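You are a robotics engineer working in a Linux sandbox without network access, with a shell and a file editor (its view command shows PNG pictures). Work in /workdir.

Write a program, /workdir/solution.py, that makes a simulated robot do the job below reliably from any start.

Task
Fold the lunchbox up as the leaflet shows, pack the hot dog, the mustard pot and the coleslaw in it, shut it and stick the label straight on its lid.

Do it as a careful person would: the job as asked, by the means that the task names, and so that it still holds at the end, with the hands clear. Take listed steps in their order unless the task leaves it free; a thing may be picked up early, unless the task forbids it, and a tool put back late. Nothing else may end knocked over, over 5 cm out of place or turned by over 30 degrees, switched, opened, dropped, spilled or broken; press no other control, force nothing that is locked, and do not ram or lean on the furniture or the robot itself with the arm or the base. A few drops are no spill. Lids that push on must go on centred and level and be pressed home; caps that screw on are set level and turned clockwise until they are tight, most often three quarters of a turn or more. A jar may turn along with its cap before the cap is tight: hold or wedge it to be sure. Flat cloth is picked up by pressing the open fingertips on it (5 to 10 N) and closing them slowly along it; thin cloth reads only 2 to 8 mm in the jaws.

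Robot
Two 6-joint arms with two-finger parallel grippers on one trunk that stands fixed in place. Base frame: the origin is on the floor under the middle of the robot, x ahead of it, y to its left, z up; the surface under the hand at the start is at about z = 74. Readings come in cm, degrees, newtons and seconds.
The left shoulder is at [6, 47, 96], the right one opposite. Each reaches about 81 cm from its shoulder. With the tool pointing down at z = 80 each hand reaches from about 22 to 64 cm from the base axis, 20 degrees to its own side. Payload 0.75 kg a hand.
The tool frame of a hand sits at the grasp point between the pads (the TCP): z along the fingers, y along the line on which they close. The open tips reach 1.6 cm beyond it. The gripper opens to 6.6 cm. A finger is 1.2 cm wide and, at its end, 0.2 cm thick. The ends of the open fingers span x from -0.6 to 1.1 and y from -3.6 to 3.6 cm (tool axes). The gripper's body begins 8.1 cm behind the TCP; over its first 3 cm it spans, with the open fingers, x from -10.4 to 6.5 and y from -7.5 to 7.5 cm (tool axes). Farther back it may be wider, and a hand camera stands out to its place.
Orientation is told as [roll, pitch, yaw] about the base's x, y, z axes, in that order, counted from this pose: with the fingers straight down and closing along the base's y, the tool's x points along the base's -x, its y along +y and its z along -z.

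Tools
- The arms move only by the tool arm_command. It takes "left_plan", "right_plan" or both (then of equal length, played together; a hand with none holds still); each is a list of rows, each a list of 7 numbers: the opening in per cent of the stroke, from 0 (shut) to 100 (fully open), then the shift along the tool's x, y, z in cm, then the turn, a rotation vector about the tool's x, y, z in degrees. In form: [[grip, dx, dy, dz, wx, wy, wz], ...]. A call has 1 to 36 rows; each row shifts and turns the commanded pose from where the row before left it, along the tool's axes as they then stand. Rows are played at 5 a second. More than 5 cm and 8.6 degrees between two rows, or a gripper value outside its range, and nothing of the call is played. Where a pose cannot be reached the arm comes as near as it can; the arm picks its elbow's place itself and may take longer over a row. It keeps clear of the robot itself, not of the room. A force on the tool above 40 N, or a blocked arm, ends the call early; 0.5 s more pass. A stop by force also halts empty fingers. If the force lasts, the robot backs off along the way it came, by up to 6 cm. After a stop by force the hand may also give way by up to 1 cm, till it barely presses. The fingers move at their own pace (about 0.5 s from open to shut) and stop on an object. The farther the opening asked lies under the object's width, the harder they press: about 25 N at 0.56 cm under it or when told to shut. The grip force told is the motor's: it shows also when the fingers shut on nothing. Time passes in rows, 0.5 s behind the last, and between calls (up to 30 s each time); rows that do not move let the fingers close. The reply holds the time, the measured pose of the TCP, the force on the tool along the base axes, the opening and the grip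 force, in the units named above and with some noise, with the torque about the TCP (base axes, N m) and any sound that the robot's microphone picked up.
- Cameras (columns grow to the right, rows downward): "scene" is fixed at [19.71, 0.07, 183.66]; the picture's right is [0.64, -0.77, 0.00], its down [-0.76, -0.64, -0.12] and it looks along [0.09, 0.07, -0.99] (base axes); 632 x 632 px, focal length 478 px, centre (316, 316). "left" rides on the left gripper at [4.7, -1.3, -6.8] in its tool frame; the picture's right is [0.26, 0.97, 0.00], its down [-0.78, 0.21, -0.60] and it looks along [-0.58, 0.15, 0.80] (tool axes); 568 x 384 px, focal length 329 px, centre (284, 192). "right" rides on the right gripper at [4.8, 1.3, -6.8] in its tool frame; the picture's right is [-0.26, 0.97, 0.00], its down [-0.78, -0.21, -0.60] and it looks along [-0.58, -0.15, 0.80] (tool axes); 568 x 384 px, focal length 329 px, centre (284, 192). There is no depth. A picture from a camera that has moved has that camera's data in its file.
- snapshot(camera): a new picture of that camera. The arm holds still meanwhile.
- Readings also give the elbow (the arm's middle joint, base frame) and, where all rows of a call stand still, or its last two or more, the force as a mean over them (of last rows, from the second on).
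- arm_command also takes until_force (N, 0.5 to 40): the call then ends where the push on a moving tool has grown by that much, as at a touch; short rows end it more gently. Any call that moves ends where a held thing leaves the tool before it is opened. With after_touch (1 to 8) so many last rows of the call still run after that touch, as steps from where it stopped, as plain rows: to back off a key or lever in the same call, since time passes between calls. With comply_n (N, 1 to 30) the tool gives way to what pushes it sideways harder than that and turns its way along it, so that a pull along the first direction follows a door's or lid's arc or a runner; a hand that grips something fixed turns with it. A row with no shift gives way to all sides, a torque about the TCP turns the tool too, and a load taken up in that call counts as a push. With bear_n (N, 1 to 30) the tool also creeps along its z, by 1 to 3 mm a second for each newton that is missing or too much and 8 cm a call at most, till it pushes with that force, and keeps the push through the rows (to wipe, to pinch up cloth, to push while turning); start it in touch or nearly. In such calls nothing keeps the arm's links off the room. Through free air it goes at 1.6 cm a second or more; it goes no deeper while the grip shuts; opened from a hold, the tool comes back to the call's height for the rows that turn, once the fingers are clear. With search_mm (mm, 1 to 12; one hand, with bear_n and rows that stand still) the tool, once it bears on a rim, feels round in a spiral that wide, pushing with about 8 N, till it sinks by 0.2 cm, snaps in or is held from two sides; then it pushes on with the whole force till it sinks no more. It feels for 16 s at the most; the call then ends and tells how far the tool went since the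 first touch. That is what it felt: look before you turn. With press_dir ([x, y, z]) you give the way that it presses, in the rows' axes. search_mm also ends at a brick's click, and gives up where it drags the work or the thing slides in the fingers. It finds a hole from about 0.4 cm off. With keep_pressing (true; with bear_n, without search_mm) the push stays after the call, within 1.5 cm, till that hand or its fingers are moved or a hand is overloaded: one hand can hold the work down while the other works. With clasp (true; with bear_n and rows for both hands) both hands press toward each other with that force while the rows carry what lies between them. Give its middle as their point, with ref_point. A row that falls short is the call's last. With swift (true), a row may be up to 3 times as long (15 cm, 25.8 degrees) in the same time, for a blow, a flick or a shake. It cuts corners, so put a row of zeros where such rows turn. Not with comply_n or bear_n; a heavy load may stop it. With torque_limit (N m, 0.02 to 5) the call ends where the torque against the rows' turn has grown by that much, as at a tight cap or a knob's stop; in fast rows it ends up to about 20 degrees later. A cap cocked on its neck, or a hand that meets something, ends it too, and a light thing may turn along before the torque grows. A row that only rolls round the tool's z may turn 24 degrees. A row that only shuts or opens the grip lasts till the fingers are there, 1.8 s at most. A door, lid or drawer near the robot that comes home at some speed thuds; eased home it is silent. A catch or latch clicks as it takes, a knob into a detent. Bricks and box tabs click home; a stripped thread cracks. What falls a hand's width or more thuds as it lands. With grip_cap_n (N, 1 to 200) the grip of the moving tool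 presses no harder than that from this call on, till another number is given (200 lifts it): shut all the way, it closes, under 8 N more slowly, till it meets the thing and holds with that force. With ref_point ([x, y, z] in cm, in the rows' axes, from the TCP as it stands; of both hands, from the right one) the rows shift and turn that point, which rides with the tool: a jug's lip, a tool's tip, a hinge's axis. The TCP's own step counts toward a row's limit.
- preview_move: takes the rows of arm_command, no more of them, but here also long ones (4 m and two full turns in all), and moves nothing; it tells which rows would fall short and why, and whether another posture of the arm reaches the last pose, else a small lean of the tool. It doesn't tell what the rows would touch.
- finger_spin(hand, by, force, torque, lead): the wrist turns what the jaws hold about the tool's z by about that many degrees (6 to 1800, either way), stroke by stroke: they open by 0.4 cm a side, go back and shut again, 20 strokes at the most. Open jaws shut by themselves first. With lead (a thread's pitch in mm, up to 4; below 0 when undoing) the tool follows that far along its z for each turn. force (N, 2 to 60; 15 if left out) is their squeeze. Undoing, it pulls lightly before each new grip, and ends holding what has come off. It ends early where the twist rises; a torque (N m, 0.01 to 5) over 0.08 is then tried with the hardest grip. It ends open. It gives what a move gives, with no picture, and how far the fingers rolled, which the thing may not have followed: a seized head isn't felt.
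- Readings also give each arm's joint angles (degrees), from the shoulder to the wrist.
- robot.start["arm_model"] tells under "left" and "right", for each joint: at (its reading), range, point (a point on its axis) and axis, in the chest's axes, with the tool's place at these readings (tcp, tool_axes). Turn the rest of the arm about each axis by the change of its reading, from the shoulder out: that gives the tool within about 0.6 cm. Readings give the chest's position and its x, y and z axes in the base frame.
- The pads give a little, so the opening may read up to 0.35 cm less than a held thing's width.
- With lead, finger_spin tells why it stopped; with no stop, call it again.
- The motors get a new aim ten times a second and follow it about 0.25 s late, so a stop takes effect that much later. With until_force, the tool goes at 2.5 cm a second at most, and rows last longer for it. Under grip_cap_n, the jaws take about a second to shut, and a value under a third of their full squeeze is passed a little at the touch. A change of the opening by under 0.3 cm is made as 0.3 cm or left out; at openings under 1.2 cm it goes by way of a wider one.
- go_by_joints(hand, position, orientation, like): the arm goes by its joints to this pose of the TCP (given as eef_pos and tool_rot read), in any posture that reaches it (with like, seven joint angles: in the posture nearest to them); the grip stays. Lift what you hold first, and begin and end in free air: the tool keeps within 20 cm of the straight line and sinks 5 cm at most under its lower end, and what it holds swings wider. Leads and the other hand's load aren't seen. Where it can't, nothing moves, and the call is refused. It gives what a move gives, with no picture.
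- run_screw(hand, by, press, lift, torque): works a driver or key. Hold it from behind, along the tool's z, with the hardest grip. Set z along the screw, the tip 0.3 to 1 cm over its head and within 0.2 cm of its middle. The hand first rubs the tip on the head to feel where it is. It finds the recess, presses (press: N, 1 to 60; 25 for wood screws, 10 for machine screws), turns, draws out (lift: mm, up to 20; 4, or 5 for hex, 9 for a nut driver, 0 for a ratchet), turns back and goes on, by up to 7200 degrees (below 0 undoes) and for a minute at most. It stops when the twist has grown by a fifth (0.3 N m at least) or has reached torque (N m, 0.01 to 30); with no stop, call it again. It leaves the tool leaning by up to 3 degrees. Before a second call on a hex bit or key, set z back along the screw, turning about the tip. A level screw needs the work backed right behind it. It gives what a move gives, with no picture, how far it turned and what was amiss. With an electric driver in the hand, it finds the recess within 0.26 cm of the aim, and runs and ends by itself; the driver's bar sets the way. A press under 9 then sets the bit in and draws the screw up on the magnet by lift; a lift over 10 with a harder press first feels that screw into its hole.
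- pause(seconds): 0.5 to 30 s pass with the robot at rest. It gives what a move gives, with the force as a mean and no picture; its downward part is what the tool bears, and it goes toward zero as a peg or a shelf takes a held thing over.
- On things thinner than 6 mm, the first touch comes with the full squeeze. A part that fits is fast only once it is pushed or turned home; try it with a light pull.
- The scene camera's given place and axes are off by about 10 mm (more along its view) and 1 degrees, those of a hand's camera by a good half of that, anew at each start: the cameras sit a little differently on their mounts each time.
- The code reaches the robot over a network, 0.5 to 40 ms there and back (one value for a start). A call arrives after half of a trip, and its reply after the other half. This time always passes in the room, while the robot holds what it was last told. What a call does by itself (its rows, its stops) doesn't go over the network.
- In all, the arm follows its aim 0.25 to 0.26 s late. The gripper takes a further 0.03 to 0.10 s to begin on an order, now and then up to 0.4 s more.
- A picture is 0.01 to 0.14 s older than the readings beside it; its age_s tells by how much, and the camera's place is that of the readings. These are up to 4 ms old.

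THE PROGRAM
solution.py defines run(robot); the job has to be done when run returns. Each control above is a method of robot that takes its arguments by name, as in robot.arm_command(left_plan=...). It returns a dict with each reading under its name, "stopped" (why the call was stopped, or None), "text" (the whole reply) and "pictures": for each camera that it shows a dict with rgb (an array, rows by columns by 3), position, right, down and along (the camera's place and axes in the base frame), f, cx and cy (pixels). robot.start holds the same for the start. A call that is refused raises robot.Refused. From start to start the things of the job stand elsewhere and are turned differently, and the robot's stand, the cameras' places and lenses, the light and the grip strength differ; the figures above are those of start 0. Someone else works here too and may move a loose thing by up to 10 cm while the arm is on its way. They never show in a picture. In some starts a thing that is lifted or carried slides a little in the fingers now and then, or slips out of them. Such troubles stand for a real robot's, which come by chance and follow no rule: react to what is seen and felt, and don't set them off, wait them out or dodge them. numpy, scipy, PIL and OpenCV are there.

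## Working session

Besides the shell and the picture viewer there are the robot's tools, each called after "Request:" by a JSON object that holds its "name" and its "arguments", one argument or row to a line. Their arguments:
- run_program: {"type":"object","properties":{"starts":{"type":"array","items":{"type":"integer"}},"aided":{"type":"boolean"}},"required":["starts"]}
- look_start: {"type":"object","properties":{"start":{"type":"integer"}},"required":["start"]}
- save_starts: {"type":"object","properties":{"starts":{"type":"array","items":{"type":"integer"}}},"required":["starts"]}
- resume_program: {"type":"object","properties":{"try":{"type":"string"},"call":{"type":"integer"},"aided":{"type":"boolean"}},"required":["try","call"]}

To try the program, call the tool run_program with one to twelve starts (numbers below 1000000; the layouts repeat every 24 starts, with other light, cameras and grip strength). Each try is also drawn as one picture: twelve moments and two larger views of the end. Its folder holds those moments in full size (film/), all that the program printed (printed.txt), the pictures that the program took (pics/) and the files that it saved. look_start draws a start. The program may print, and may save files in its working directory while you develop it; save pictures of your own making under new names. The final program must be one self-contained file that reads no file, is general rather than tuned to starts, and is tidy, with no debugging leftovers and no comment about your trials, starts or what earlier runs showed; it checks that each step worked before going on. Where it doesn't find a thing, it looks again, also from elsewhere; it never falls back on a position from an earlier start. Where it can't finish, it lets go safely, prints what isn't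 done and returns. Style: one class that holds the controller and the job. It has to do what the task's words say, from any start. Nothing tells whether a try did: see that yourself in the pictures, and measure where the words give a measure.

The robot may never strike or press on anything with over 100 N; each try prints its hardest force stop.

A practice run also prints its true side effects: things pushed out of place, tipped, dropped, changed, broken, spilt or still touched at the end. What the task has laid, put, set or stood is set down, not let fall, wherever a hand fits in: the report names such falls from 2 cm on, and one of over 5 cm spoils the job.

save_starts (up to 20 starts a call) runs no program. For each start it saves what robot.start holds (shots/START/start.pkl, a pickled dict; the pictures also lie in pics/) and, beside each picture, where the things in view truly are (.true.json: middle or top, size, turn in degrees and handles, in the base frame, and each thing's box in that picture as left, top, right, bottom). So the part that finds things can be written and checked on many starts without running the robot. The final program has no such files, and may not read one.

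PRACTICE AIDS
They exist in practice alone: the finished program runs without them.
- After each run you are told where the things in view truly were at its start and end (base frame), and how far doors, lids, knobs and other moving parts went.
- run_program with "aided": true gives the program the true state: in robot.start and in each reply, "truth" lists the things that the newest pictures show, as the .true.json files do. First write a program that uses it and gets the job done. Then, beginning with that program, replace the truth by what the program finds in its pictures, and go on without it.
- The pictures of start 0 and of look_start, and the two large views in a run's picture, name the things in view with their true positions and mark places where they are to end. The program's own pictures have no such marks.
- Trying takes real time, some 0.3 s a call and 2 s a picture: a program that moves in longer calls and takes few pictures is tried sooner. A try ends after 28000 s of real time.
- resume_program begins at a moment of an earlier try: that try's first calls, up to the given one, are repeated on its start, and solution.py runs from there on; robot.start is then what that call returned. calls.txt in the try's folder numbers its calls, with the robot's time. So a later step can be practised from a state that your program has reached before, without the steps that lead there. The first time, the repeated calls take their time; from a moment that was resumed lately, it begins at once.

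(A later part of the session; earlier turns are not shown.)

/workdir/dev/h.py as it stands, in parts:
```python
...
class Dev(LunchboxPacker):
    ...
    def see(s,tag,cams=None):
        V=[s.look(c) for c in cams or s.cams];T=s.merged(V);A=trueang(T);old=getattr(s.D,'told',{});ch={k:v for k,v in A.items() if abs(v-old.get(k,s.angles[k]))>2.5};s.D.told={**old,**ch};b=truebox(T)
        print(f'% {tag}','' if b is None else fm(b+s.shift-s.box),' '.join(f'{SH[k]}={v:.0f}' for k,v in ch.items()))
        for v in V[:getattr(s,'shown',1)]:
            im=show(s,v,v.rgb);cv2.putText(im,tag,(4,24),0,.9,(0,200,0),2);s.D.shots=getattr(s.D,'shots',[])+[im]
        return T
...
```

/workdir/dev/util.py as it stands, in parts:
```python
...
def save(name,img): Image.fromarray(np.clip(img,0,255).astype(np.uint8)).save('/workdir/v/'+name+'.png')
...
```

```bash
cd /workdir; cat src/p0.py src/p1.py
```

```text
"""Fold the lunchbox, pack it, shut it and label it.

Units are cm, degrees and newtons. The box frame lies on the table under the middle of the box's floor,
with x toward the lid's hinge and y to the left. A place is (x, y, yaw) in the base frame.
"""
import heapq
import itertools
import re
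from collections import Counter, namedtuple
from functools import partial
from types import SimpleNamespace

import cv2
import numpy as np
from scipy.ndimage import minimum_filter1d
from scipy.optimize import least_squares
from scipy.spatial import ConvexHull, cKDTree
from scipy.spatial.transform import Rotation

# p is the middle between the ends of the fingers; push is a force that the hand is to exert there.
Pose = namedtuple('Pose', 'p R gap push')
Block = namedtuple('Block', 'centre R size radius')
Panel = namedtuple('Panel', 'parent pivot axis outline')

HANDS = ('left', 'right')
SIDE = {'left': 1, 'right': -1}
OTHER = {'left': 'right', 'right': 'left'}
TABLE = 74.0
UP = np.array([0.0, 0.0, 1.0])
ZERO = np.zeros(3)

SHOULDER = {hand: np.array([6.0, 47.0 * SIDE[hand], 96.0]) for hand in HANDS}
UPPER_ARM, FOREARM, HAND_LENGTH, CRANK = 30.59, 30.0, 19.97, 11.24
JOINT_RANGE = np.array([[-172, 172], [-101, 67], [25, 175], [-172, 172], [-102, 123], [-172, 172]])
JOINT_SIGN = {'left': np.array([-1, 1, 1, -1, 1, -1]), 'right': np.ones(6)}
JOINT_GIVE = np.array([.3, .25, .18, .5, .6, 1.0])  # degrees per N m
STROKE = 6.6
TIP = np.array([0.4, 0.0, 1.6])
CAMERA = {hand: np.array([4.75, -1.27 * SIDE[hand], -6.81]) for hand in HANDS}
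GAZE = {hand: np.array([-.448, .11 * SIDE[hand], .887]) for hand in HANDS}  # between the fingertips

FOOD = {'hot dog': (16.6, 5.4, 3.6), 'coleslaw': (5.6, 5.6, 3.4), 'mustard pot': (4.4, 4.4, 2.7)}
# x and y at which each is set down in the box, and the hand's azimuth and tilt there
PACKING = {'hot dog': (-.2, 0, 90, -15), 'coleslaw': (-2.25, 3.6, 0, 14), 'mustard pot': (-2, -4, 0, 14)}
WALL, LID, LABEL_HEIGHT, LABEL_Y = 6.45, 12.5, 7.5, -2.0

# Places to which the box is brought so that both arms reach what they have to.
BLANK_PLACE = np.array([30.2, 6.6, 0])
PACKING_PLACE = np.array([38.0, 12, 0])
LID_PLACE = np.array([38.0, 6, 0])

FURNITURE = {
    'table': Block(np.array([40, 0, TABLE - 10]), np.eye(3), np.array([200, 300, 20]), 0),
    'stand': Block(np.array([-1, 0, 80]), np.eye(3), np.array([38.2, 132, 6.8]), 0),
    'leaflet': Block(np.array([71.5, 5, 86]), Rotation.from_euler('y', .35).as_matrix(), np.array([6, 46, 32]), 0),
}


def sin(angle):
    return np.sin(np.radians(angle))


def cos(angle):
    return np.cos(np.radians(angle))


def rot_x(angle):
    c, s = cos(angle), sin(angle)
    return np.array([[1, 0, 0], [0, c, -s], [0, s, c]])


def rot_y(angle):
    c, s = cos(angle), sin(angle)
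    return np.array([[c, 0, s], [0, 1, 0], [-s, 0, c]])


def rot_z(angle):
    c, s = cos(angle), sin(angle)
    return np.array([[c, -s, 0], [s, c, 0], [0, 0, 1]])


def rot_vector(vector):
    return Rotation.from_rotvec(vector, degrees=True).as_matrix()


def turn_between(first, second):
    return Rotation.from_matrix(first.T @ second).as_rotvec(degrees=True)


def norm(vector):
    return np.linalg.norm(vector, axis=-1)


def aim(azimuth, tilt, roll=0):
    """Tool axes for fingers that point toward the azimuth, tilted from straight down."""
    return rot_z(azimuth) @ rot_y(180 - tilt) @ rot_z(roll)


def to_world(place, points):
    return np.asarray(points) @ rot_z(place[2]).T + [place[0], place[1], TABLE]


def to_local(place, points):
    return (np.asarray(points) - [place[0], place[1], TABLE]) @ rot_z(place[2])


def pose_at(point, R, gap=0.0, finger=0, push=ZERO):
    """The pose that has one fingertip (finger = 1 or -1), or the middle of both (0), at the point."""
    return Pose(np.asarray(point) - finger * R[:, 1] * (gap / 2 + .1), R, gap, push)


def shifted(pose, shift=ZERO, gap=None, push=ZERO):
    return Pose(pose.p + shift, pose.R, pose.gap if gap is None else gap, push)


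def raised(pose, height, gap=None):
    return shifted(pose, height * UP, gap)


def pressed(pose, force):
    return shifted(pose, push=-force * UP)


def blend(a, b, share):
    return Pose(a.p + (b.p - a.p) * share, a.R @ rot_vector(turn_between(a.R, b.R) * share),
                a.gap + (b.gap - a.gap) * share, a.push + (b.push - a.push) * share)


def arm_chain(hand, joints):
    """The TCP, the tool axes, and a point on and the direction of each joint's axis."""
    waist = rot_z(joints[0])
    elbow = SHOULDER[hand] + waist @ rot_y(joints[1] + CRANK)[:, 2] * UPPER_ARM
    forearm = waist @ rot_y(joints[1] + joints[2]) @ rot_z(joints[3])
    wrist = elbow + forearm[:, 2] * FOREARM
    R = forearm @ rot_y(joints[4]) @ rot_z(joints[5])
    points = np.array([SHOULDER[hand], SHOULDER[hand], elbow, wrist, wrist, wrist])
    axes = np.array([UP, waist[:, 1], waist[:, 1], forearm[:, 2], forearm[:, 1], R[:, 2]])
    return wrist + R[:, 2] * HAND_LENGTH, R, points, axes


def forward(hand, joints):
    return arm_chain(hand, joints)[:2]


def inverse(hand, tcp, R):
    wrist = tcp - R[:, 2] * HAND_LENGTH - SHOULDER[hand]
    reach = np.clip(norm(wrist), 1, UPPER_ARM + FOREARM - .01)
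    waist = np.degrees(np.arctan2(wrist[1], wrist[0]))
    shoulder = np.degrees(np.arctan2(norm(wrist[:2]), wrist[2]) - np.arccos(
        (UPPER_ARM ** 2 + reach ** 2 - FOREARM ** 2) / (2 * UPPER_ARM * reach))) - CRANK
    elbow = 180 + CRANK - np.degrees(np.arccos(
        (UPPER_ARM ** 2 + FOREARM ** 2 - reach ** 2) / (2 * UPPER_ARM * FOREARM)))
    rest = (rot_z(waist) @ rot_y(shoulder + elbow)).T @ R
    return np.r_[waist, shoulder, elbow, np.degrees([np.arctan2(rest[1, 2], rest[0, 2]),
                                                     np.arccos(np.clip(rest[2, 2], -1, 1)),
                                                     np.arctan2(rest[2, 1], -rest[2, 0])])]


def arm_statics(hand, joints):
    """The TCP's lever about each joint, and the torque of the arm's weight on it (N m)."""
    tcp, R, points, axes = arm_chain(hand, joints)
    shoulder, elbow, wrist = points[1:4]
    torque = np.zeros(6)
    for last, mass, centre in ((2, .8, .3 * shoulder + .7 * elbow), (3, .75, .4 * elbow + .6 * wrist),
                               (6, .9, wrist + 7 * R[:, 2] - 1.2 * R[:, 0])):
        torque[:last] -= mass * .0981 * np.cross(axes, centre - points)[:last, 2]
    return np.cross(axes, tcp - points), torque


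def lattice(*axes):
    return np.stack(np.meshgrid(*axes, indexing='ij'), -1).reshape(-1, len(axes)).astype(float)


def wire_frame(corners):
    """Points along the edges of a convex body."""
    edges = {pair for face in ConvexHull(corners).simplices for pair in itertools.combinations(sorted(face), 2)}
    points = [np.linspace(corners[a], corners[b], 2 + int(norm(corners[a] - corners[b]) / 1.8)) for a, b in edges]
    return np.unique(np.vstack(points).round(2), axis=0)


def hand_shape(hand):
    """Points on the gripper, seen from the fingertips, how they move with the opening, and its parts."""
    finger = np.vstack([lattice((-.1, .9), (0, .2), (1.6,)), lattice((-1.9, 2.4), (.3, 2.7), (-4.3,)),
                        lattice((-2.8, 2.6), (0, 4.1), (-7.6,))])
    parts = [(finger, 1), (finger * [1, -1, 1], -1),
             (lattice((-3.2, 2.6), (-7.5, 7.5), (-8.3, -11.5)), 0),
             (lattice((-3, 3), (-3.5, 3.5), (-11.5, -22)), 0),
             (lattice((-2.1, 2.1), (-2.1, 2.1), (-1.5, 1.3)) @ rot_y(25).T + [-8, 0, -11], 0),
             (lattice((-6.5, -3), (-1.3, 1.3), (-11.5, -13.5)), 0),
             (lattice((4.2, 6.5), (-1.1, 1.1), (-6.5, -9.5)) - [0, 1.4 * SIDE[hand], 0], 0)]
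    wires = [(wire_frame(corners) - TIP, side) for corners, side in parts]
    return (np.vstack([wire for wire, _ in wires]),
            np.vstack([np.tile([0, side / 2, 0], (len(wire), 1)) for wire, side in wires]),
            np.cumsum([len(wire) for wire, _ in wires[:-1]]))


HAND_SHAPE = {hand: hand_shape(hand) for hand in HANDS}


def hand_points(hand, pose):
    points, opening, _ = HAND_SHAPE[hand]
    return (points + opening * pose.gap) @ pose.R.T + pose.p


def block_at(place, size, foot=0.0, radius=0.0):
    return Block(to_world(place, [0, 0, foot + size[2] / 2]), rot_z(place[2]), np.array(size), radius)


def block_distance(block, points):
    """The least signed distance of the points from a block with rounded upright edges."""
    over = abs((points - block.centre) @ block.R) - block.size / 2
    if block.radius:
        flat = over[:, :2] + block.radius
        over = np.c_[norm(np.maximum(flat, 0)) + np.minimum(flat.max(1), 0) - block.radius, over[:, 2]]
    return (norm(np.maximum(over, 0)) + np.minimum(over.max(1), 0)).min()


def block_rim(block):
    rim = lattice(np.linspace(-1, 1, 9), np.linspace(-1, 1, 5), (0,))
    rim = rim[abs(rim).max(1) == 1]
    if block.radius:
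        rim /= norm(rim)[:, None]
    return rim * block.size / 2 @ block.R.T + block.centre


def food_block(name, place):
    return block_at(place, FOOD[name], radius=0 if name == 'hot dog' else FOOD[name][0] / 2)


def blank_panels():
    """The panels of the flat blank, parents first. Each folds up about its axis through its pivot."""
    def across(*half):
        return [*half, *((x, -y) for x, y in half[::-1])]

    panels = {
        'floor': Panel(None, (0, 0), (0, 0), across((6.4, 10.32), (-6.4, 10.32))),
        'front': Panel('floor', (-6.4, 0), (0, 1), across((-6.4, 10), (-12.7, 10))),
        'back': Panel('floor', (6.4, 0), (0, -1), across((12.7, 10), (6.4, 10))),
        'lid': Panel('back', (12.7, 0), (0, -1), across((25.2, 9.2), (12.7, 9.2))),
        'flap': Panel('lid', (25.2, 0), (0, -1), across((30.9, 6.5), (30.25, 8.05), (28.7, 8.7), (25.2, 8.7))),
    }
    for hand, side in SIDE.items():
        for name, parent, outline in (
                ('front ear', 'front', [(-6.7, 10), (-6.9, 15.9), (-11, 15.9), (-12.3, 13.4), (-12.5, 10)]),
                ('back ear', 'back', [(12.5, 10), (12.3, 13.4), (11, 15.9), (6.9, 15.9), (6.7, 10)]),
                ('outer', 'floor', [(6.5, 10.32), (6.5, 16.62), (-6.5, 16.62), (-6.5, 10.32)]),
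                ('top', f'{hand} outer', [(6.2, 16.62), (6.2, 17.32), (-6.2, 17.32), (-6.2, 16.62)]),
                ('inner', f'{hand} top', [(6.15, 17.32), (5.85, 23.4), (-5.85, 23.4), (-6.15, 17.32)]),
                ('wing', 'lid', [(24.5, 9.2), (22.7, 14.55), (18.6, 14.55), (16.27, 13.35), (13.96, 11.34),
                                 (13, 9.2)])):
            outline = [(x, side * y) for x, y in outline][::side]
            panels[f'{hand} {name}'] = Panel(parent, (0, outline[0][1]), (side, 0), outline)
    return panels


PANELS = blank_panels()


def panel_marks(name):
    """Sample points on a panel's face and edges, and the half planes that bound it."""
    def on_hinge(panel, *ends):
        return panel.parent and all(abs((end - panel.pivot) @ panel.axis[::-1]) < .01 for end in ends)

    corners = np.array(PANELS[name].outline, float)
    sides = np.roll(corners, -1, 0) - corners
    normals = sides[:, ::-1] * [1, -1] / norm(sides)[:, None]
    bounds = (normals * corners).sum(1)
    low, size = corners.min(0), np.ptp(corners, axis=0)
    counts = np.ceil(size / 1.6)
    face = low + (lattice(*map(np.arange, counts)) + .5) * size / counts
    face = face[(face @ normals.T < bounds).all(1)]
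    rim = []
    for start, side in zip(corners, sides):
        if not any(on_hinge(child, start, start + side) for child in PANELS.values() if child.parent == name):
            count = int(np.ceil(norm(side)))
            crease = bool(on_hinge(PANELS[name], start, start + side))
            rim += [[*(start + side * (k + .5) / count), 0, *(side / count), 0, crease] for k in range(count)]
    rim = np.reshape(rim, (-1, 7))
    return SimpleNamespace(face=np.c_[face, np.zeros(len(face))], area=np.prod(size / counts),
                           rim=rim[:, :3], along=rim[:, 3:6], crease=rim[:, 6] > 0,
                           normals=normals, bounds=bounds, middle=np.r_[low + size / 2, 0], size=np.r_[size, .3])


MARKS = {name: panel_marks(name) for name in PANELS}


def panel_frames(angles):
    """Each panel's rotation and shift from the flat blank into the box frame."""
    frames = {}
    for name, panel in PANELS.items():
        angle = angles.get(name, 0.0)
        if panel.parent:
            R, shift = frames[panel.parent]
            pivot = np.r_[panel.pivot, 0]
            fold = rot_x(panel.axis[0] * angle) if panel.axis[0] else rot_y(panel.axis[1] * angle)
        else:
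            R, shift, pivot, fold = np.eye(3), .15 * UP, np.array([-6.4, 0, 0]), rot_y(-angle)
        frames[name] = R @ fold, shift + R @ (pivot - fold @ pivot)
    return frames


def blank_outline():
    """Points and outward normals along those edges of the flat blank that border on the table."""
    lines = [[(30.9, 0), (30.9, 6.5), (30.6, 7.63), (29.82, 8.42), (28.7, 8.7), (25.3, 8.7)],
             [(24.5, 9.3), (22.7, 14.55), (18.6, 14.55), (17.4, 14.0), (16.27, 13.35), (15.07, 12.39),
              (13.96, 11.34), (13.4, 10.35)],
             [(12.5, 10.4), (12.3, 13.4), (11.0, 15.9), (6.9, 15.9)],
             [(6.15, 17.3), (5.85, 23.4), (4.6, 23.4)], [(2.2, 23.4), (-2.2, 23.4)],
             [(-4.6, 23.4), (-5.85, 23.4), (-6.15, 17.3)],
             [(-6.9, 15.9), (-11, 15.9), (-12.3, 13.4), (-12.5, 10.2)], [(-12.7, 9.9), (-12.7, 1.3)]]
    rows = []
    for line in map(np.array, lines):
        for start, side in zip(line, np.diff(line, axis=0)):
            count = max(1, int(norm(side) / .5))
            normal = side[::-1] * [1, -1] / norm(side)
            rows += [[*(start + side * (k + .5) / count), 0, *normal, 0] for k in range(count)]
    rows = np.vstack([rows, np.array(rows) * [1, -1, 1, 1, -1, 1]])
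    return rows[:, :3], rows[:, 3:]


OUTLINE, OUTWARD = blank_outline()


def ramp(values, low, high):
    return np.clip((values - low) / (high - low), 0, 1)


def contrast(figure, ground):
    return figure / figure.sum() - ground / ground.sum()


def blur(image, sigma):
    return cv2.GaussianBlur(image, (0, 0), sigma)


def grow(image, pixels):
    return cv2.dilate(image, np.ones((2 * round(pixels) + 1,) * 2, np.uint8))


def project(camera, points):
    local = (points - camera.position) @ camera.R
    return local[..., :2] / np.maximum(local[..., 2:], .01) * camera.focal + camera.centre


def sample(image, pixels):
    pixels = np.clip(pixels, -9, 9999).astype(np.float32)
    return cv2.remap(image, pixels[..., 0], pixels[..., 1], cv2.INTER_LINEAR)


class LunchboxPacker:
    """The controller of the two arms, the eyes, and the job."""

    def __init__(self, robot):
        self.robot = robot
        self.reading = robot.start
        self.offset = {hand: np.zeros(6) for hand in HANDS}
        self.mount = {hand: np.zeros(7) for hand in HANDS}
        self.scene_camera = None
        self.command = {hand: self.joints(hand) for hand in HANDS}
        self.wanted = {hand: self.joints(hand) for hand in HANDS}
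        self.lead = {hand: np.zeros(6) for hand in HANDS}
        self.bias = {hand: np.zeros(6) for hand in HANDS}
        self.goal = {hand: self.measured(hand) for hand in HANDS}
        self.clicks = 0
        self.box = None
        self.angles = dict.fromkeys(PANELS, 0.0)
        self.unsure = {}
        self.hold = None
        self.carried = None
        self.food = {}
        self.label = None
        self.done = set()
        self.tries = Counter()

    # ---- Arm control

    def call(self, name, **arguments):
        try:
            reply = getattr(self.robot, name)(**arguments)
        except self.robot.Refused as refusal:
            raise RuntimeError(f'{name} was refused: {refusal}') from refusal
        if 'left_eef_pos' in reply:
            self.reading = reply
        self.clicks += sum(line.count('click') for line in reply['text'].splitlines() if 'heard' in line)
        return reply

    def joints(self, hand):
        """The joint readings, sharpened by the finer reading of the TCP."""
        joints = np.delete(self.reading[f'{hand}_joint angles'], 2) * JOINT_SIGN[hand]
        miss = self.reading[f'{hand}_eef_pos'] - forward(hand, joints)[0]
        joints[:3] += np.degrees(np.linalg.lstsq(arm_statics(hand, joints)[0][:3].T, miss, rcond=.05)[0])
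        return joints

    def pose_of(self, hand, joints, gap):
        tcp, R = forward(hand, joints + self.offset[hand])
        return pose_at(tcp + R @ TIP, R, gap)

    def measured(self, hand):
        return self.pose_of(hand, self.joints(hand), self.reading[f'{hand}_finger_gap'])

    def solve(self, hand, pose, lean=10):
        """The joint readings at which the hand has the pose, leaning it by some degrees off the joints' ends."""
        R, (low, high) = pose.R, JOINT_RANGE.T + self.offset[hand]
        joints = inverse(hand, pose.p - R @ TIP, R)
        for _ in range(2 * lean):
            if joints[1] < high[1] - 1.5 and joints[2] > low[2] + 2:
                break
            axis = np.cross(R[:, 2], pose.p - SHOULDER[hand])
            R = rot_vector(.5 * axis / norm(axis)) @ R
            joints = inverse(hand, pose.p - R @ TIP, R)
        bend = max(0, 10 + self.offset[hand][4] - joints[4])
        roll = np.clip(np.clip(joints[5], low[5] + 1, high[5] - 1) - joints[5], -lean, lean)
        if bend or roll:
            R = forward(hand, joints + [0, 0, 0, 0, bend, roll])[1]
            joints = inverse(hand, pose.p - R @ TIP, R)
        if (joints < low).any() or (joints > high).any():
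            raise ValueError(f'the {hand} arm does not reach there')
        return joints - self.offset[hand]

    def drive(self, hand, pose):
        """The joint command that makes up for friction and sag and gives the pose's push."""
        joints = self.solve(hand, pose)
        levers, weight = arm_statics(hand, joints)
        friction = np.array([.17, .55 + .08 * abs(weight[1]), .45 + .035 * abs(weight[2]), .2, .3, .2])
        sag = weight * [0, .14, .12, .15, .3, 0] + [0, .22, 0, 0, -.1, 0]
        self.lead[hand] = np.clip(self.lead[hand] + 12 * (joints - self.wanted[hand]), -1, 1)
        self.wanted[hand] = joints
        return joints + self.lead[hand] * friction - sag + self.bias[hand] + JOINT_GIVE * (levers @ pose.push) / 100

    def anchor(self, hand, pose):
        """Command the pose outright, so that the relative rows that follow have a known origin."""
        joints = self.drive(hand, pose)
        tcp, R = forward(hand, joints)
        self.call('go_by_joints', hand=hand, position=tcp.tolist(),
                  orientation=Rotation.from_matrix(R * [-1, 1, -1]).as_euler('xyz', degrees=True).tolist(),
                  like=np.insert(joints * JOINT_SIGN[hand], 2, 0).tolist())
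        self.command[hand] = joints
        self.goal[hand] = pose._replace(gap=self.goal[hand].gap)

    def row(self, hand, pose):
        joints = self.drive(hand, pose)
        origin, axes = forward(hand, self.command[hand])
        tcp, R = forward(hand, joints)
        while norm(tcp - origin) > 4.9 or norm(turn_between(axes, R)) > 8.5:
            joints = .1 * self.command[hand] + .9 * joints
            tcp, R = forward(hand, joints)
        self.command[hand], self.goal[hand] = joints, pose
        return np.r_[np.clip(pose.gap / STROKE * 100, 0, 100), (tcp - origin) @ axes, turn_between(axes, R)].tolist()

    def play(self, tracks, **options):
        """Play a list of poses for each hand, one pose a row."""
        length = max(map(len, tracks.values()))
        tracks = {hand: track + track[-1:] * (length - len(track)) for hand, track in tracks.items()}
        first = restarts = 0
        while first < length:
            plans = {f'{hand}_plan': [self.row(hand, pose) for pose in track[first:first + 36]]
                     for hand, track in tracks.items()}
            reply = self.call('arm_command', **plans, **options)
            trouble = reply['stopped'] or ('out of reach' if 'out of reach' in reply['text'] else '')
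            stop_row = re.search(r'row (\d+)', trouble)
            if not trouble:
                first += 36
            elif 'left the tool' in trouble and restarts < 3:
                # Card that gives way between the fingers is reported like a lost grip.
                restarts += 1
                first = min(length, first + (int(stop_row.group(1)) if stop_row else 36)) - 1
                for hand in HANDS:
                    self.anchor(hand, tracks[hand][first] if hand in tracks else self.goal[hand])
            else:
                for hand in HANDS:
                    self.command[hand] = self.wanted[hand] = self.joints(hand)
                    self.goal[hand] = self.measured(hand)._replace(gap=self.goal[hand].gap)
                raise RuntimeError(trouble)

    def move(self, ways, speed=12.0, dwell=0, **options):
        """Move the hands together in straight lines through their lists of poses."""
        tracks = {hand: [] for hand in ways}
        start = {hand: self.goal[hand] for hand in ways}
        for leg in range(max(map(len, ways.values()))):
            end = {hand: way[min(leg, len(way) - 1)] for hand, way in ways.items()}
            rows = int(np.ceil(max(max(norm(end[hand].p - start[hand].p) / (.2 * speed),
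                                       norm(turn_between(start[hand].R, end[hand].R)) / 4.8,
                                       norm(end[hand].push - start[hand].push) / 5, .1) for hand in ways)))
            for hand in ways:
                tracks[hand] += [blend(start[hand], end[hand], (k + 1) / rows) for k in range(rows)]
            start = end
        for hand, track in tracks.items():
            for pose in track:
                self.solve(hand, pose)
        self.play({hand: track + track[-1:] * dwell for hand, track in tracks.items()}, **options)

    def go(self, hand, *way, **options):
        self.move({hand: way}, **options)

    def grip(self, hand, gap, **options):
        self.go(hand, self.goal[hand]._replace(gap=gap), dwell=3, **options)
        return self.measured(hand).gap

    def trim(self, hand):
        """Aim beyond the goal by as much as a load keeps the soft joints short of it."""
        self.bias[hand] = np.clip(self.bias[hand] + .8 * (self.wanted[hand] - self.joints(hand)), -2.5, 2.5)

    # ---- Getting about

    def surroundings(self, *without):
        """Everything that stands around the box, as blocks."""
        blocks = {**FURNITURE, **{name: food_block(name, place) for name, place in self.food.items()}}
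        if self.label is not None:
            middle = to_world(self.label, [2.66, 0, 0])
            blocks['feeder'] = block_at((*middle[:2], self.label[2]), (11.8, 12, LABEL_HEIGHT))
            blocks['label'] = block_at(self.label, (11.4, 7.6, .1), LABEL_HEIGHT)
        return [block for name, block in blocks.items() if name not in without]

    def card_blocks(self, place=None):
        place = self.box if place is None else place
        return [Block(to_world(place, R @ MARKS[name].middle + shift), rot_z(place[2]) @ R, MARKS[name].size, 0)
                for name, (R, shift) in panel_frames(self.angles).items()]

    def room(self, hand, pose, blocks):
        """How far (up to 4 cm) the hand would be from the blocks; far below zero if out of reach."""
        try:
            self.solve(hand, pose, lean=0)
        except ValueError:
            return -99.0
        return self.clearance(hand_points(hand, pose), blocks)

    def strain(self, hand, pose):
        """Grows from 0 to 1 as the wrist is rolled to the end of its range."""
        return (abs(self.solve(hand, pose)[[3, 5]]).max() / JOINT_RANGE[5, 1]) ** 4

    @staticmethod
    def clearance(points, blocks):
        low, high = points.min(0), points.max(0)
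        return min([4.0] + [block_distance(block, points) for block in blocks if (
            abs(2 * block.centre - low - high) < abs(block.R) @ block.size + high - low + 8).all()])

    def sweep(self, hand, start, end):
        """The rows of a move that is straight in the joints."""
        first, last = self.solve(hand, start), self.solve(hand, end)
        rough = [forward(hand, joints) for joints in np.linspace(first, last, 7)]
        rows = 1 + int(6 * max(max(norm(b[0] - a[0]) / 3.2, norm(turn_between(a[1], b[1])) / 6)
                               for a, b in zip(rough, rough[1:])))
        return [self.pose_of(hand, first + (last - first) * share, start.gap + (end.gap - start.gap) * share)
                for share in np.linspace(0, 1, rows + 1)[1:-1]] + [end]

    def route(self, hand, end, other):
        """Rows to the pose that keep clear of all that is known and of the other hand's pose."""
        start = shifted(self.goal[hand])
        blocks = self.surroundings() + self.card_blocks()
        neighbour = cKDTree(hand_points(OTHER[hand], other))

        def clear(pose):
            points = hand_points(hand, pose)
            return min(self.clearance(points, blocks), neighbour.query(points, distance_upper_bound=6)[0].min() - 1.5)

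        def cost(track):
            shortfall = max(min(2, *(room - .2 + .15 * norm(pose.p - at.p) for at, room in ends)) - clear(pose)
                            for pose in track)
            return len(track) + 200 * max(0, shortfall)

        ends = [(pose, clear(pose)) for pose in (start, end)]
        outward = np.array([0, SIDE[hand], .4])
        nodes = [start, end, self.parked(hand)]
        for pose in (start, end):
            detours = (4 * UP, 9 * UP, 16 * UP, -6 * pose.R[:, 2], 7 * outward, 15 * outward,
                       [-5, 0, 7], [-5, 10 * SIDE[hand], 12], (TABLE + 32 - pose.p[2]) * UP)
            nodes += [node for node in map(partial(shifted, pose), detours) if self.room(hand, node, blocks) > 1]
        queue, ticket, reached = [(0, 0, 0, 0, None, [])], itertools.count(1), set()
        while True:
            _, _, spent, node, origin, rows = heapq.heappop(queue)
            if node in reached:
                continue
            ahead = norm(nodes[node].p - end.p) / 3.2
            if origin is not None:
                leg = self.sweep(hand, nodes[origin], nodes[node])
                spent += 2 + cost(leg + [blend(a, b, .5) for a, b in zip([nodes[origin]] + leg, leg)]) / 2
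                heapq.heappush(queue, (spent + ahead, next(ticket), spent, node, None, rows + leg))
            elif node == 1:
                return rows
            else:
                reached.add(node)
                for k, pose in enumerate(nodes):
                    least = sum(max(norm(a.p - b.p) / 3.2, norm(turn_between(a.R, b.R)) / 6)
                                for a, b in ((nodes[node], pose), (pose, end)))
                    heapq.heappush(queue, (spent + 1.3 * least + 5 * (k != 1), next(ticket), spent, k, node, rows))

    def travel(self, ends):
        """Bring the hands to their poses through free air, together where they stay well apart."""
        def near(row):
            left, right = (hand_points(hand, track[min(row, len(track) - 1)]) for hand, track in tracks.items())
            return cKDTree(left).query(right, distance_upper_bound=5)[0].min() < 4

        tracks, poses = {}, dict(self.goal)
        for hand, end in ends.items():
            tracks[hand] = self.route(hand, end, poses[OTHER[hand]])
            poses[hand] = end
        if len(tracks) == 2 and not any(map(near, range(max(map(len, tracks.values()))))):
            self.play(tracks)
        else:
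            for hand, track in tracks.items():
                self.play({hand: track})
        for hand, end in ends.items():
            if norm(self.measured(hand).p - end.p) > .9:
                self.anchor(hand, end)

    @staticmethod
    def parked(hand):
        return pose_at([30, 44 * SIDE[hand], 98], aim(-25 * SIDE[hand], 10), STROKE)
```

```bash
cd /workdir; cat dev/h.py; cat runs/140_*/out.txt | tail -30
```

```text
"""dev harness around the final program"""
import sys,os,time,traceback,copy
sys.path[:0]=['/workdir/dev']
from util import pickle,json,glob,grid,Image
import importlib.util
_sp=importlib.util.spec_from_file_location('final',os.environ.get('FINAL','/workdir/src/final.py'));final=importlib.util.module_from_spec(_sp);sys.modules['final']=final;_sp.loader.exec_module(final)
from final import *
TN={'front':'front wall','back':'back wall','lid':'lid','flap':'tuck flap'};SH={'front':'F','back':'B','lid':'Lid','flap':'T','floor':'fl'}
for h in HANDS:
    for a,b,c in(('front ear','front ear','FE'),('back ear','back ear','BE'),('outer','outer wall','O'),('top','wall top','T'),('inner','inner wall','I'),('wing','lid wing','W')):
        TN[f'{h} {a}']=f'{h} {b}';SH[f'{h} {a}']=h[0]+c
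fm=lambda v,k=1:' '.join(f'{x:.{k}f}' for x in np.ravel(v))
def truebox(T):
    M={'lunchbox':0,'lunchbox back wall':6.4,'lunchbox front wall':-6.4,'lunchbox left outer wall':10.32j,'lunchbox right outer wall':-10.32j}
    N=[n for n in M if n in T]
    if len(N)<2: return np.r_[T['lunchbox']['centre'][:2],T['lunchbox']['yaw']+90] if 'lunchbox' in T else None
    a=np.array([M[n] for n in N]);b=np.array([complex(*T[n].get('pivot',T[n]['centre'])[:2]) for n in N])
    r=np.sum((b-b.mean())*np.conj(a-a.mean()));r/=abs(r);c=b.mean()-r*a.mean();return np.array([c.real,c.imag,np.degrees(np.angle(r))])
def trueang(T):
    A={k:T['lunchbox '+v]['now'] for k,v in TN.items() if 'lunchbox '+v in T};b=truebox(T)
    for w in('back','front'):
        for h in HANDS:
            e=T.get(f'lunchbox {h} {w} ear')
            if e and w not in A and b is not None: A[w]=np.degrees(np.arctan2(abs(e['axis'][2]),SIDE[h]*(np.array(e['axis'])@rot_z(b[2]))[0]))
    return A
def trueplace(T,n):
    if n not in T: return None
    t=T[n];return np.r_[t['centre'][:2],(t['yaw']+90+180)%360-180 if n=='label' else (t['yaw']+90)%180-90 if n=='hot dog' else 0]
def overlay(s,v,small=False):
    im=v.rgb.copy();P,l,w=s.box_probes(v,s.box_model(s.angles))
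    for u in project(v.camera,to_world(s.box,P[(l<8)&(w>.05)])):
        if abs(u).max()<2000: cv2.circle(im,tuple(np.rint(u).astype(int).tolist()),1 if v.name!='scene' else 0,(0,255,0),-1)
    return show(s,v,im)
def show(s,v,im):
    if v.name=='scene':
        u=project(v.camera,s.spot(3,0,4));im=cv2.resize(cv2.getRectSubPix(im,(284,192),tuple(map(float,u))),(568,384))
    else: im=im[::-1,::-1]
    return np.ascontiguousarray(im)
def packview(v): return dict(name=v.name,png=cv2.imencode('.png',v.rgb)[1],open=cv2.imencode('.png',v.open.astype(np.uint8))[1],camera=v.camera,T=v.T,n=v.n,joints=getattr(v,'joints',None),told=getattr(v,'told',None),hands=v.hands)
def loadview(d):
    v=SimpleNamespace(**{**d,'rgb':cv2.imdecode(d['png'],-1),'open':cv2.imdecode(d['open'],-1).astype(np.float32)});LunchboxPacker.develop(v);return v
class Stop(BaseException): pass
class Dev(LunchboxPacker):
    use=()      # which finders are replaced by the truth
    until=None  # stop before this step
    def setup(s,resume=None):
        s.D=SimpleNamespace(n=0,views={},fits=[],states={},what='',t0=time.time(),count=0);s.shift=np.zeros(3)
        if resume:
            st=pickle.load(open(f'/workdir/runs/{resume[0]}/states.pkl','rb'))
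            s.__dict__.update(pickle.loads(st[resume[1]]));s.D.n=resume[1];s.D.states={k:v for k,v in st.items() if k<resume[1]}
    def keep(s):
        s.D.states[s.D.n]=pickle.dumps({k:({a:b for a,b in v.items() if a!='pictures'} if k=='reading' else v) for k,v in s.__dict__.items() if k not in('robot','D')})
    def call(s,name,**kw):
        r=super().call(name,**kw);s.D.n+=1
        if name=='arm_command':
            o=f'  [{s.D.n}] {r["clock"]} '+'>'.join(f'{f.name}:{f.lineno}' for f in traceback.extract_stack() if f.filename.endswith('final.py') and f.name not in('work','attempt','move','play','go'))
            for h in HANDS:
                if h+'_plan' in kw and s.box is not None:
                    P=s.measured(h);o+=f' {h[0].upper()}({fm(to_local(s.box,P.p))}) e({fm((P.p-s.goal[h].p)@rot_z(s.box[2])*10,0)}) F({fm(r[h+"_force"],0)}) g{P.gap:.2f}'
            print(o)
        if name!='snapshot':
            for l in r['text'].split('\n'):
                if l and not l.startswith(('left_','right_','clock','chest')) and 'allow a turn' not in l and 'stops so far' not in l: print('   !!',l[:200])
        return r
    def look(s,name):
        v=super().look(name);v.T={t['name']:t for t in s.reading.get('truth',[])};v.n=s.D.n;v.hands={h:s.measured(h) for h in HANDS};s.D.views[v.n]=packview(v);return v
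    @staticmethod
    def merged(views):
        T={}
        for v in views: T.update(v.T)
        return T
    def calibrate(s):
        super().calibrate();T=s.merged(SimpleNamespace(T=v['T']) for v in s.D.views.values())
        if T: s.shift=s.box-truebox(T);print('* calibrated',fm(s.box),'err',fm(s.shift,2),'scene',s.scene_camera is not None)
    def fit_box(s,views,hinges,*a,**k):
        rec=dict(kind='box',what=s.D.what,views=[v.n for v in views],box=np.array(s.box),angles=dict(s.angles),hinges=dict(hinges),a=a,k=k,shift=s.shift,done=set(s.done));s.D.fits.append(rec)
        q=super().fit_box(views,hinges,*a,**k);T=s.merged(views);tb=truebox(T) if T else None
        if tb is None: print(f'* fit[{s.D.n}] q{q:.2f} ({fm(s.box)})',' '.join(f'{SH[n]}={s.angles[n]:.0f}' for n in hinges));return q
        A=trueang(T)
        print(f'* fit[{s.D.n}] q{q:.2f} true({fm(tb+s.shift)}) err({fm(s.box-tb-s.shift)})',' '.join(f'{SH[n]}{"=" if n in hinges else "~"}{A[n]:.0f}'+(f'({s.angles[n]-A[n]:+.0f})' if abs(s.angles[n]-A[n])>3.5 else '') for n in A if n in hinges or abs(s.angles[n]-A[n])>6))
        if 'box' in s.use: s.box=tb+s.shift;s.angles={**s.angles,**A};return .5
        return q
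    def found(s,kind,name,views,place,a,k):
        s.D.fits.append(dict(kind=kind,what=s.D.what,views=[v.n for v in views],box=np.array(s.box),angles=dict(s.angles),a=a,k=k,shift=s.shift))
        t=trueplace(s.merged(views),name)
        if t is not None: t=t+s.shift*[1,1,0]
        print(f'* {name}[{s.D.n}]',None if place is None else f'({fm(place)})','' if t is None else f'true({fm(t)})' if place is None else f'err({fm(np.r_[(place-t)[:2],(place-t+90)[2]%180-90])})');return t
    def find_food(s,views,*a,**k):
        p=super().find_food(views,*a,**k);t=s.found('food',a[0],views,p,a,k)
        if 'food' in s.use: return t if t is not None and abs(t-a[1])[:2].max()<a[2]+1 else None
        return p
    def find_label(s,views,*a,**k):
        p=super().find_label(views,*a,**k);t=s.found('label','label',views,p,a,k);return t if 'label' in s.use else p
    def attempt(s,what,step):
        s.keep();s.D.what=what;print(f'## [{s.D.n}] {s.reading["clock"]:.0f}s {what}')
        if s.until and s.until(what): raise Stop
        return super().attempt(what,step)
    watch=();cams=('scene',);every=1
    def move(s,ways,speed=12.0,dwell=0,**kw):
        st=[f for f in traceback.extract_stack() if f.name in s.watch]
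        if not st: return super().move(ways,speed,dwell,**kw)
        n=max(map(len,ways.values()))
        for k in range(0,n,s.every):
            super().move({h:w[min(k,len(w)-1):k+s.every] for h,w in ways.items()},speed,dwell*(k+s.every>=n),**kw);s.see(f'{st[-1].lineno}.{k}')
    def see(s,tag,cams=None):
        V=[s.look(c) for c in cams or s.cams];T=s.merged(V);A=trueang(T);old=getattr(s.D,'told',{});ch={k:v for k,v in A.items() if abs(v-old.get(k,s.angles[k]))>2.5};s.D.told={**old,**ch};b=truebox(T)
        print(f'% {tag}','' if b is None else fm(b+s.shift-s.box),' '.join(f'{SH[k]}={v:.0f}' for k,v in ch.items()))
        for v in V[:getattr(s,'shown',1)]:
            im=show(s,v,v.rgb);cv2.putText(im,tag,(4,24),0,.9,(0,200,0),2);s.D.shots=getattr(s.D,'shots',[])+[im]
        return T
    def finish(s):
        if hasattr(s.D,'shots'):
            n=len(s.D.shots);M=grid(s.D.shots,int(np.ceil(n**.5)));k=min(.8,(.8e6/M.shape[0]/M.shape[1])**.5);Image.fromarray(M).save('see.png');Image.fromarray(cv2.resize(M,None,fx=k,fy=k,interpolation=cv2.INTER_AREA)).save('/workdir/v/see.png')
        s.keep();pickle.dump(s.D.states,open('states.pkl','wb'));pickle.dump((s.D.views,s.D.fits),open('views.pkl','wb'))
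def lab(cls,robot,resume=None,fn=None):
    sys.stdout=open('out.txt','w',buffering=1)
    s=cls(robot);s.setup(resume)
    try: fn(s) if fn else s.work()
    except Stop: pass
    except Exception as e: print('## CRASH',[f'{os.path.basename(f.filename)}:{f.lineno}' for f in traceback.extract_tb(e.__traceback__)][1:],repr(e)[:300])
    s.finish();print(f'## end [{s.D.n}] {s.reading["clock"]:.0f}s real {time.time()-s.D.t0:.0f}s');sys.stdout.close();sys.stdout=sys.__stdout__
    return s
def peek(robot,name='a'):
    from util import save
    P={c:robot.snapshot(camera=c) for c in('scene','left','right')};T={t['name']:t for r in P.values() for t in r.get('truth',[])}
    p=P['scene']['pictures']['scene'];from util import proj
    u=proj({k:np.array(v) for k,v in p.items()},[38,6,80]);ims=[cv2.resize(cv2.getRectSubPix(p['rgb'],(284,192),tuple(map(float,u))),(568,384))]+[P[c]['pictures'][c]['rgb'][::-1,::-1] for c in HANDS]
    save(name,cv2.resize(grid(ims,3),None,fx=.8,fy=.8,interpolation=cv2.INTER_AREA));print(fm(truebox(T)),T.get('lunchbox',{}).get('tilt'),{SH[k]:round(v) for k,v in trueang(T).items()})
  [36] 52.8 travel:601 R(-3.5 -47.9 10.6) e(1 -1 1) F(5 6 -4) g0.00
  [37] 55.0  R(-3.6 -48.0 6.5) e(-0 -2 2) F(-2 -2 18) g0.00
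% down [([26.8, -28.7, 77.7], -91.0)]
  [39] 56.1  R(-3.8 -47.9 6.2) e(-2 -1 5) F(-0 2 1) g0.03
   !! stopped in row 2 (right hand): the force on the tool passed its limit at 40 N (the readings are from after the stop); the commanded pose is now the measured one
## CRASH ['solution.py:13', 'final.py:493', 'h.py:101', 'final.py:490', 'final.py:473'] RuntimeError('stopped in row 2 (right hand): the force on the tool passed its limit at 40 N (the readings are from after the stop); the commanded pose is now the measured one')
## end [39] 56s real 4s
```

View /workdir/v/see.png

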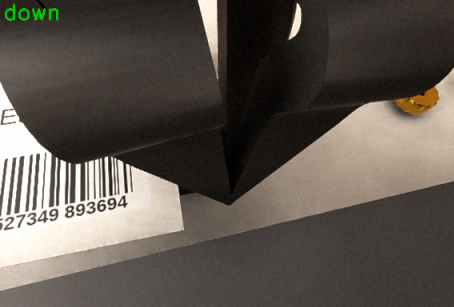

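Request:
{"name": "look_start", "arguments": {
  "start": 18
}}

```text
clock: 0.0
left_eef_pos: [34.78, 48.53, 103.71]
left_tool_rot: [-0.1, 0.5, 0.0]
left_force: [-0.8, 0.3, -0.8]
left_torque: [-0.01, -0.03, 0.01]
left_finger_gap: 6.6
left_grip_force: 0.0
left_joint angles: [-3.1, -12.8, 0.0, 108.3, 0.1, 85.0, -3.1]
left_elbow: [5.2, 47.0, 126.59]
right_eef_pos: [28.98, 1.2, 99.09]
right_tool_rot: [-0.7, 0.3, 0.0]
right_force: [0.8, 0.9, 0.0]
right_torque: [-0.05, 0.03, -0.01]
right_finger_gap: 6.6
right_grip_force: 0.0
right_joint angles: [64.5, 40.2, 0.0, 42.1, 0.0, 98.4, 64.4]
right_elbow: [16.31, -25.4, 115.09]
chest position: [-0.0, -0.01, 96.0]
chest axes: [[1.0, 0.0, 0.0], [0.0, 1.0, 0.0], [0.0, 0.0, 1.0]]
pictures: runs/141_start18/pics/000_scene.png, runs/141_start18/pics/000_right.png, runs/141_start18/pics/000_left.png
```

```bash
cd /workdir; ls runs | tail -8; cat runs/137_start18/out.txt | tail -12; cat runs/138_*/out.txt | tail -40; ls shots | head -50
```

```text
136_start76
137_start18
138_start18
139_start18
139_start42
139_start66
140_start18
141_start18
% on [([24.2, -28.7, 81.5], -91.0, [81.4, 81.6]), ([26.8, -28.7, 77.7], -91.0, [74.0, 81.5])]
  [41] 55.4  R(2.8 -42.4 7.7) e(-4 -1 2) F(-15 -3 15) g5.04
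% (1.5, 0, 0) [([24.2, -28.7, 81.5], -91.0, [81.4, 81.6]), ([26.8, -28.7, 77.7], -91.0, [74.0, 81.5])]
  [44] 57.1  R(3.7 -42.7 7.6) e(-5 -1 1) F(-15 -2 17) g4.99
% (2.6, -0.5, 15) [([24.2, -28.7, 81.5], -91.0, [81.4, 81.6]), ([26.8, -28.7, 77.7], -91.0, [74.0, 81.5])]
  [47] 59.4  R(3.7 -43.4 7.7) e(-3 -3 2) F(-2 3 7) g4.99
% (2.6, -1.5, 45) [([24.2, -28.7, 81.5], -91.0, [81.4, 81.6]), ([26.8, -28.7, 77.7], -91.0, [74.0, 81.5])]
  [50] 62.3  R(3.5 -44.4 7.7) e(1 1 2) F(7 9 1) g5.02
% (2.66, -3.1, 90) [([24.2, -28.7, 81.5], -91.0, [81.4, 81.6]), ([26.8, -28.7, 77.7], -91.0, [74.0, 81.5])]
  [53] 63.6  R(3.5 -44.8 13.7) e(1 -3 2) F(-0 1 -7) g5.04
% up [([24.2, -28.7, 81.5], -91.0, [81.4, 81.6]), ([26.8, -28.7, 77.7], -91.0, [74.0, 81.5])]
## end [55] 64s real 68s
nominal tip [ 19.04 -25.44  79.66] [ 18.94 -25.62  80.2 ] 57.8 27.2 112.6 -4.2 84.7 60.8
x -4.8937913283854115
  [36] 54.2 travel:601 R(-3.8 -40.4 12.6) e(1 -0 -0) F(-6 -9 1) g6.60
% above [([24.2, -28.7, 81.5], -91.0, [81.4, 81.6])]
  [38] 56.6  R(-3.9 -40.6 9.3) e(-1 -0 -1) F(0 3 6) g6.60
% -4.9 4.6 -0.3 [([24.2, -28.7, 81.5], -91.0, [81.4, 81.6])]
  [40] 58.0  R(-3.9 -41.4 8.4) e(-1 -2 0) F(2 2 3) g6.60
% -4.9 3.9 -1.3 [([24.2, -28.7, 81.5], -91.0, [81.4, 81.6])]
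  [42] 59.2  R(-4.0 -41.8 8.2) e(-2 4 -1) F(4 18 -8) g6.60
% -4.9 3.0 -1.3 [([24.1, -28.8, 81.5], -91.0, [81.4, 81.6])]
  [44] 60.6  R(-3.8 -42.5 9.9) e(-1 -2 0) F(3 7 -6) g6.60
% -4.9 2.9 0.2 [([23.9, -29.3, 81.8], -87.0, [81.5, 82.2])]
  [46] 61.7  R(-3.0 -42.3 10.6) e(1 1 1) F(-2 -1 -6) g6.60
% -4.2 2.8 0.8 [([23.9, -29.3, 82.0], -87.0, [81.5, 82.6])]
  [48] 64.6  R(-1.0 -41.9 10.2) e(0 -1 -0) F(4 9 -3) g6.60
% -3.9 2.6 1.0 0.5 [([23.9, -29.3, 82.4], -87.0, [81.5, 83.3])]
  [50] 67.2  R(0.3 -40.2 9.9) e(1 -2 0) F(2 9 -4) g6.60
% -3.6 2.4 1.2 0.0 [([23.9, -29.3, 82.7], -87.0, [81.5, 83.9])]
  [52] 69.2  R(0.5 -42.4 10.0) e(0 0 -0) F(3 10 -3) g6.60
% mid [([23.9, -29.3, 82.5], -87.0, [81.4, 83.5])]
  [54] 72.6  R(-2.7 -42.7 8.9) e(-1 -1 -1) F(2 2 4) g0.00
% pinch [([23.9, -29.3, 82.5], -87.0, [81.4, 83.5])]
  [56] 76.3  R(3.0 -42.1 19.8) e(1 1 2) F(1 2 -7) g0.00
% peel [([23.9, -29.3, 81.5], -87.0, [81.4, 81.6])]
## end [57] 76s real 29s
0
1
10
11
12
13
14
15
16
17
18
19
2
20
21
22
23
3
4
5
6
7
8
9
```

```bash
cd /workdir; python3 - <<'EOF'
from PIL import Image
im=Image.open('shots/18/pics/000_scene.png') if __import__('os').path.exists('shots/18/pics/000_scene.png') else None
import glob
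print(glob.glob('shots/18/pics/*'))
im=Image.open(glob.glob('shots/18/pics/*scene.png')[0]);print(im.size)
c=im.crop((330,340,490,500)).resize((800,800),Image.LANCZOS);c.save('v/a.png')
EOF
ls runs/138_start18 runs/140_start18
```

```text
['shots/18/pics/000_scene.png', 'shots/18/pics/000_left.json', 'shots/18/pics/000_left.png', 'shots/18/pics/000_scene.json', 'shots/18/pics/000_scene.true.json', 'shots/18/pics/000_right.true.json', 'shots/18/pics/000_right.png', 'shots/18/pics/000_left.true.json', 'shots/18/pics/000_right.json']
(632, 632)
runs/138_start18:
calls.txt
film
film.png
out.txt
pics
printed.txt
see.png
solution.py
states.pkl
views.pkl

runs/140_start18:
calls.txt
film
film.png
out.txt
pics
printed.txt
see.png
solution.py
states.pkl
views.pkl
```

View /workdir/v/a.png

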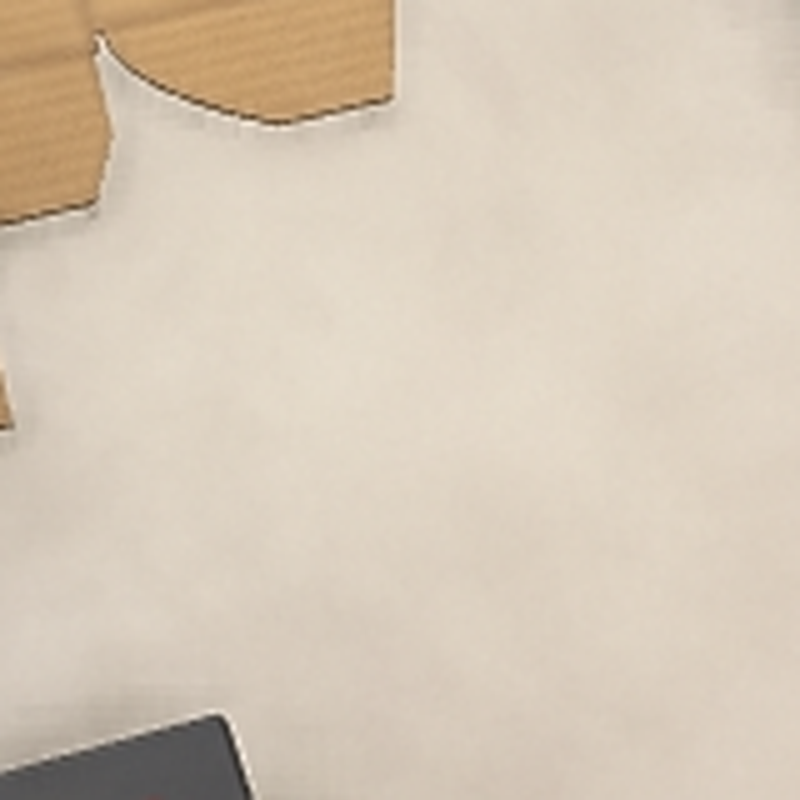

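```bash
cd /workdir; python3 - <<'EOF'
from PIL import Image
im=Image.open('shots/18/pics/000_scene.png')
c=im.crop((290,460,410,580)).resize((600,600),Image.LANCZOS);c.save('v/a.png')
m=Image.open('runs/138_start18/see.png');print(m.size);m.resize((m.size[0]*6//10,m.size[1]*6//10),Image.LANCZOS).save('v/b.png')
EOF
cat runs/138_start18/solution.py
```

```text
(2272, 1152)
import sys; sys.path.insert(0,'/workdir/dev')
from h import *
class X(Dev):
    def see2(s,tag):
        v=s.look('right');im=show(s,v,v.rgb);cv2.putText(im,tag,(4,24),0,.9,(0,200,0),2);s.D.shots=getattr(s.D,'shots',[])+[im]
        T=v.T;print('%',tag,[(T[k]['centre'],T[k]['yaw'],T[k]['foot_top_z']) for k in('label',) if k in T])
def fn(s):
    L=s.label
    def at(x,y,z,share=1):
        place=np.r_[to_world(L,[x,y,0])[:2],L[2]-80*share]
        return s.label_grip(place,(LABEL_HEIGHT+z)*UP,20+20*share,-25*share,STROKE)
    P=at(-5,3,-1.3);tcp,R=forward('right',s.solve('right',P));tip=tcp+R@TIP+R[:,1]*3.4;print('nominal tip',tip,P.p+P.R[:,1]*3.4,fm(s.solve('right',P)))
    x=-5+19.15-tip[0];print('x',x)
    s.travel({'right':at(x,4.8,3)});s.see2('above')
    for a in((x,4.6,-.3),(x,3.9,-1.3),(x,3,-1.3),(x,2.9,.2),(-4.2,2.8,.8),(-3.9,2.6,1,.5),(-3.6,2.4,1.2,0)):
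        s.go('right',at(*a),speed=2);s.see2(fm(a))
    s.go('right',s.at_label(20,0,70),speed=2);s.see2('mid')
    s.go('right',*(s.at_label(20,0,70,g) for g in (5.4, 4.2, 3, 2, 1, 0, 0, 0)),speed=2);s.see2('pinch')
    s.go('right', shifted(s.goal['right'], np.array([5.6, 0, 10.7])), speed=4);s.see2('peel')
def run(robot): lab(X,robot,('137_start18',35),fn)
```

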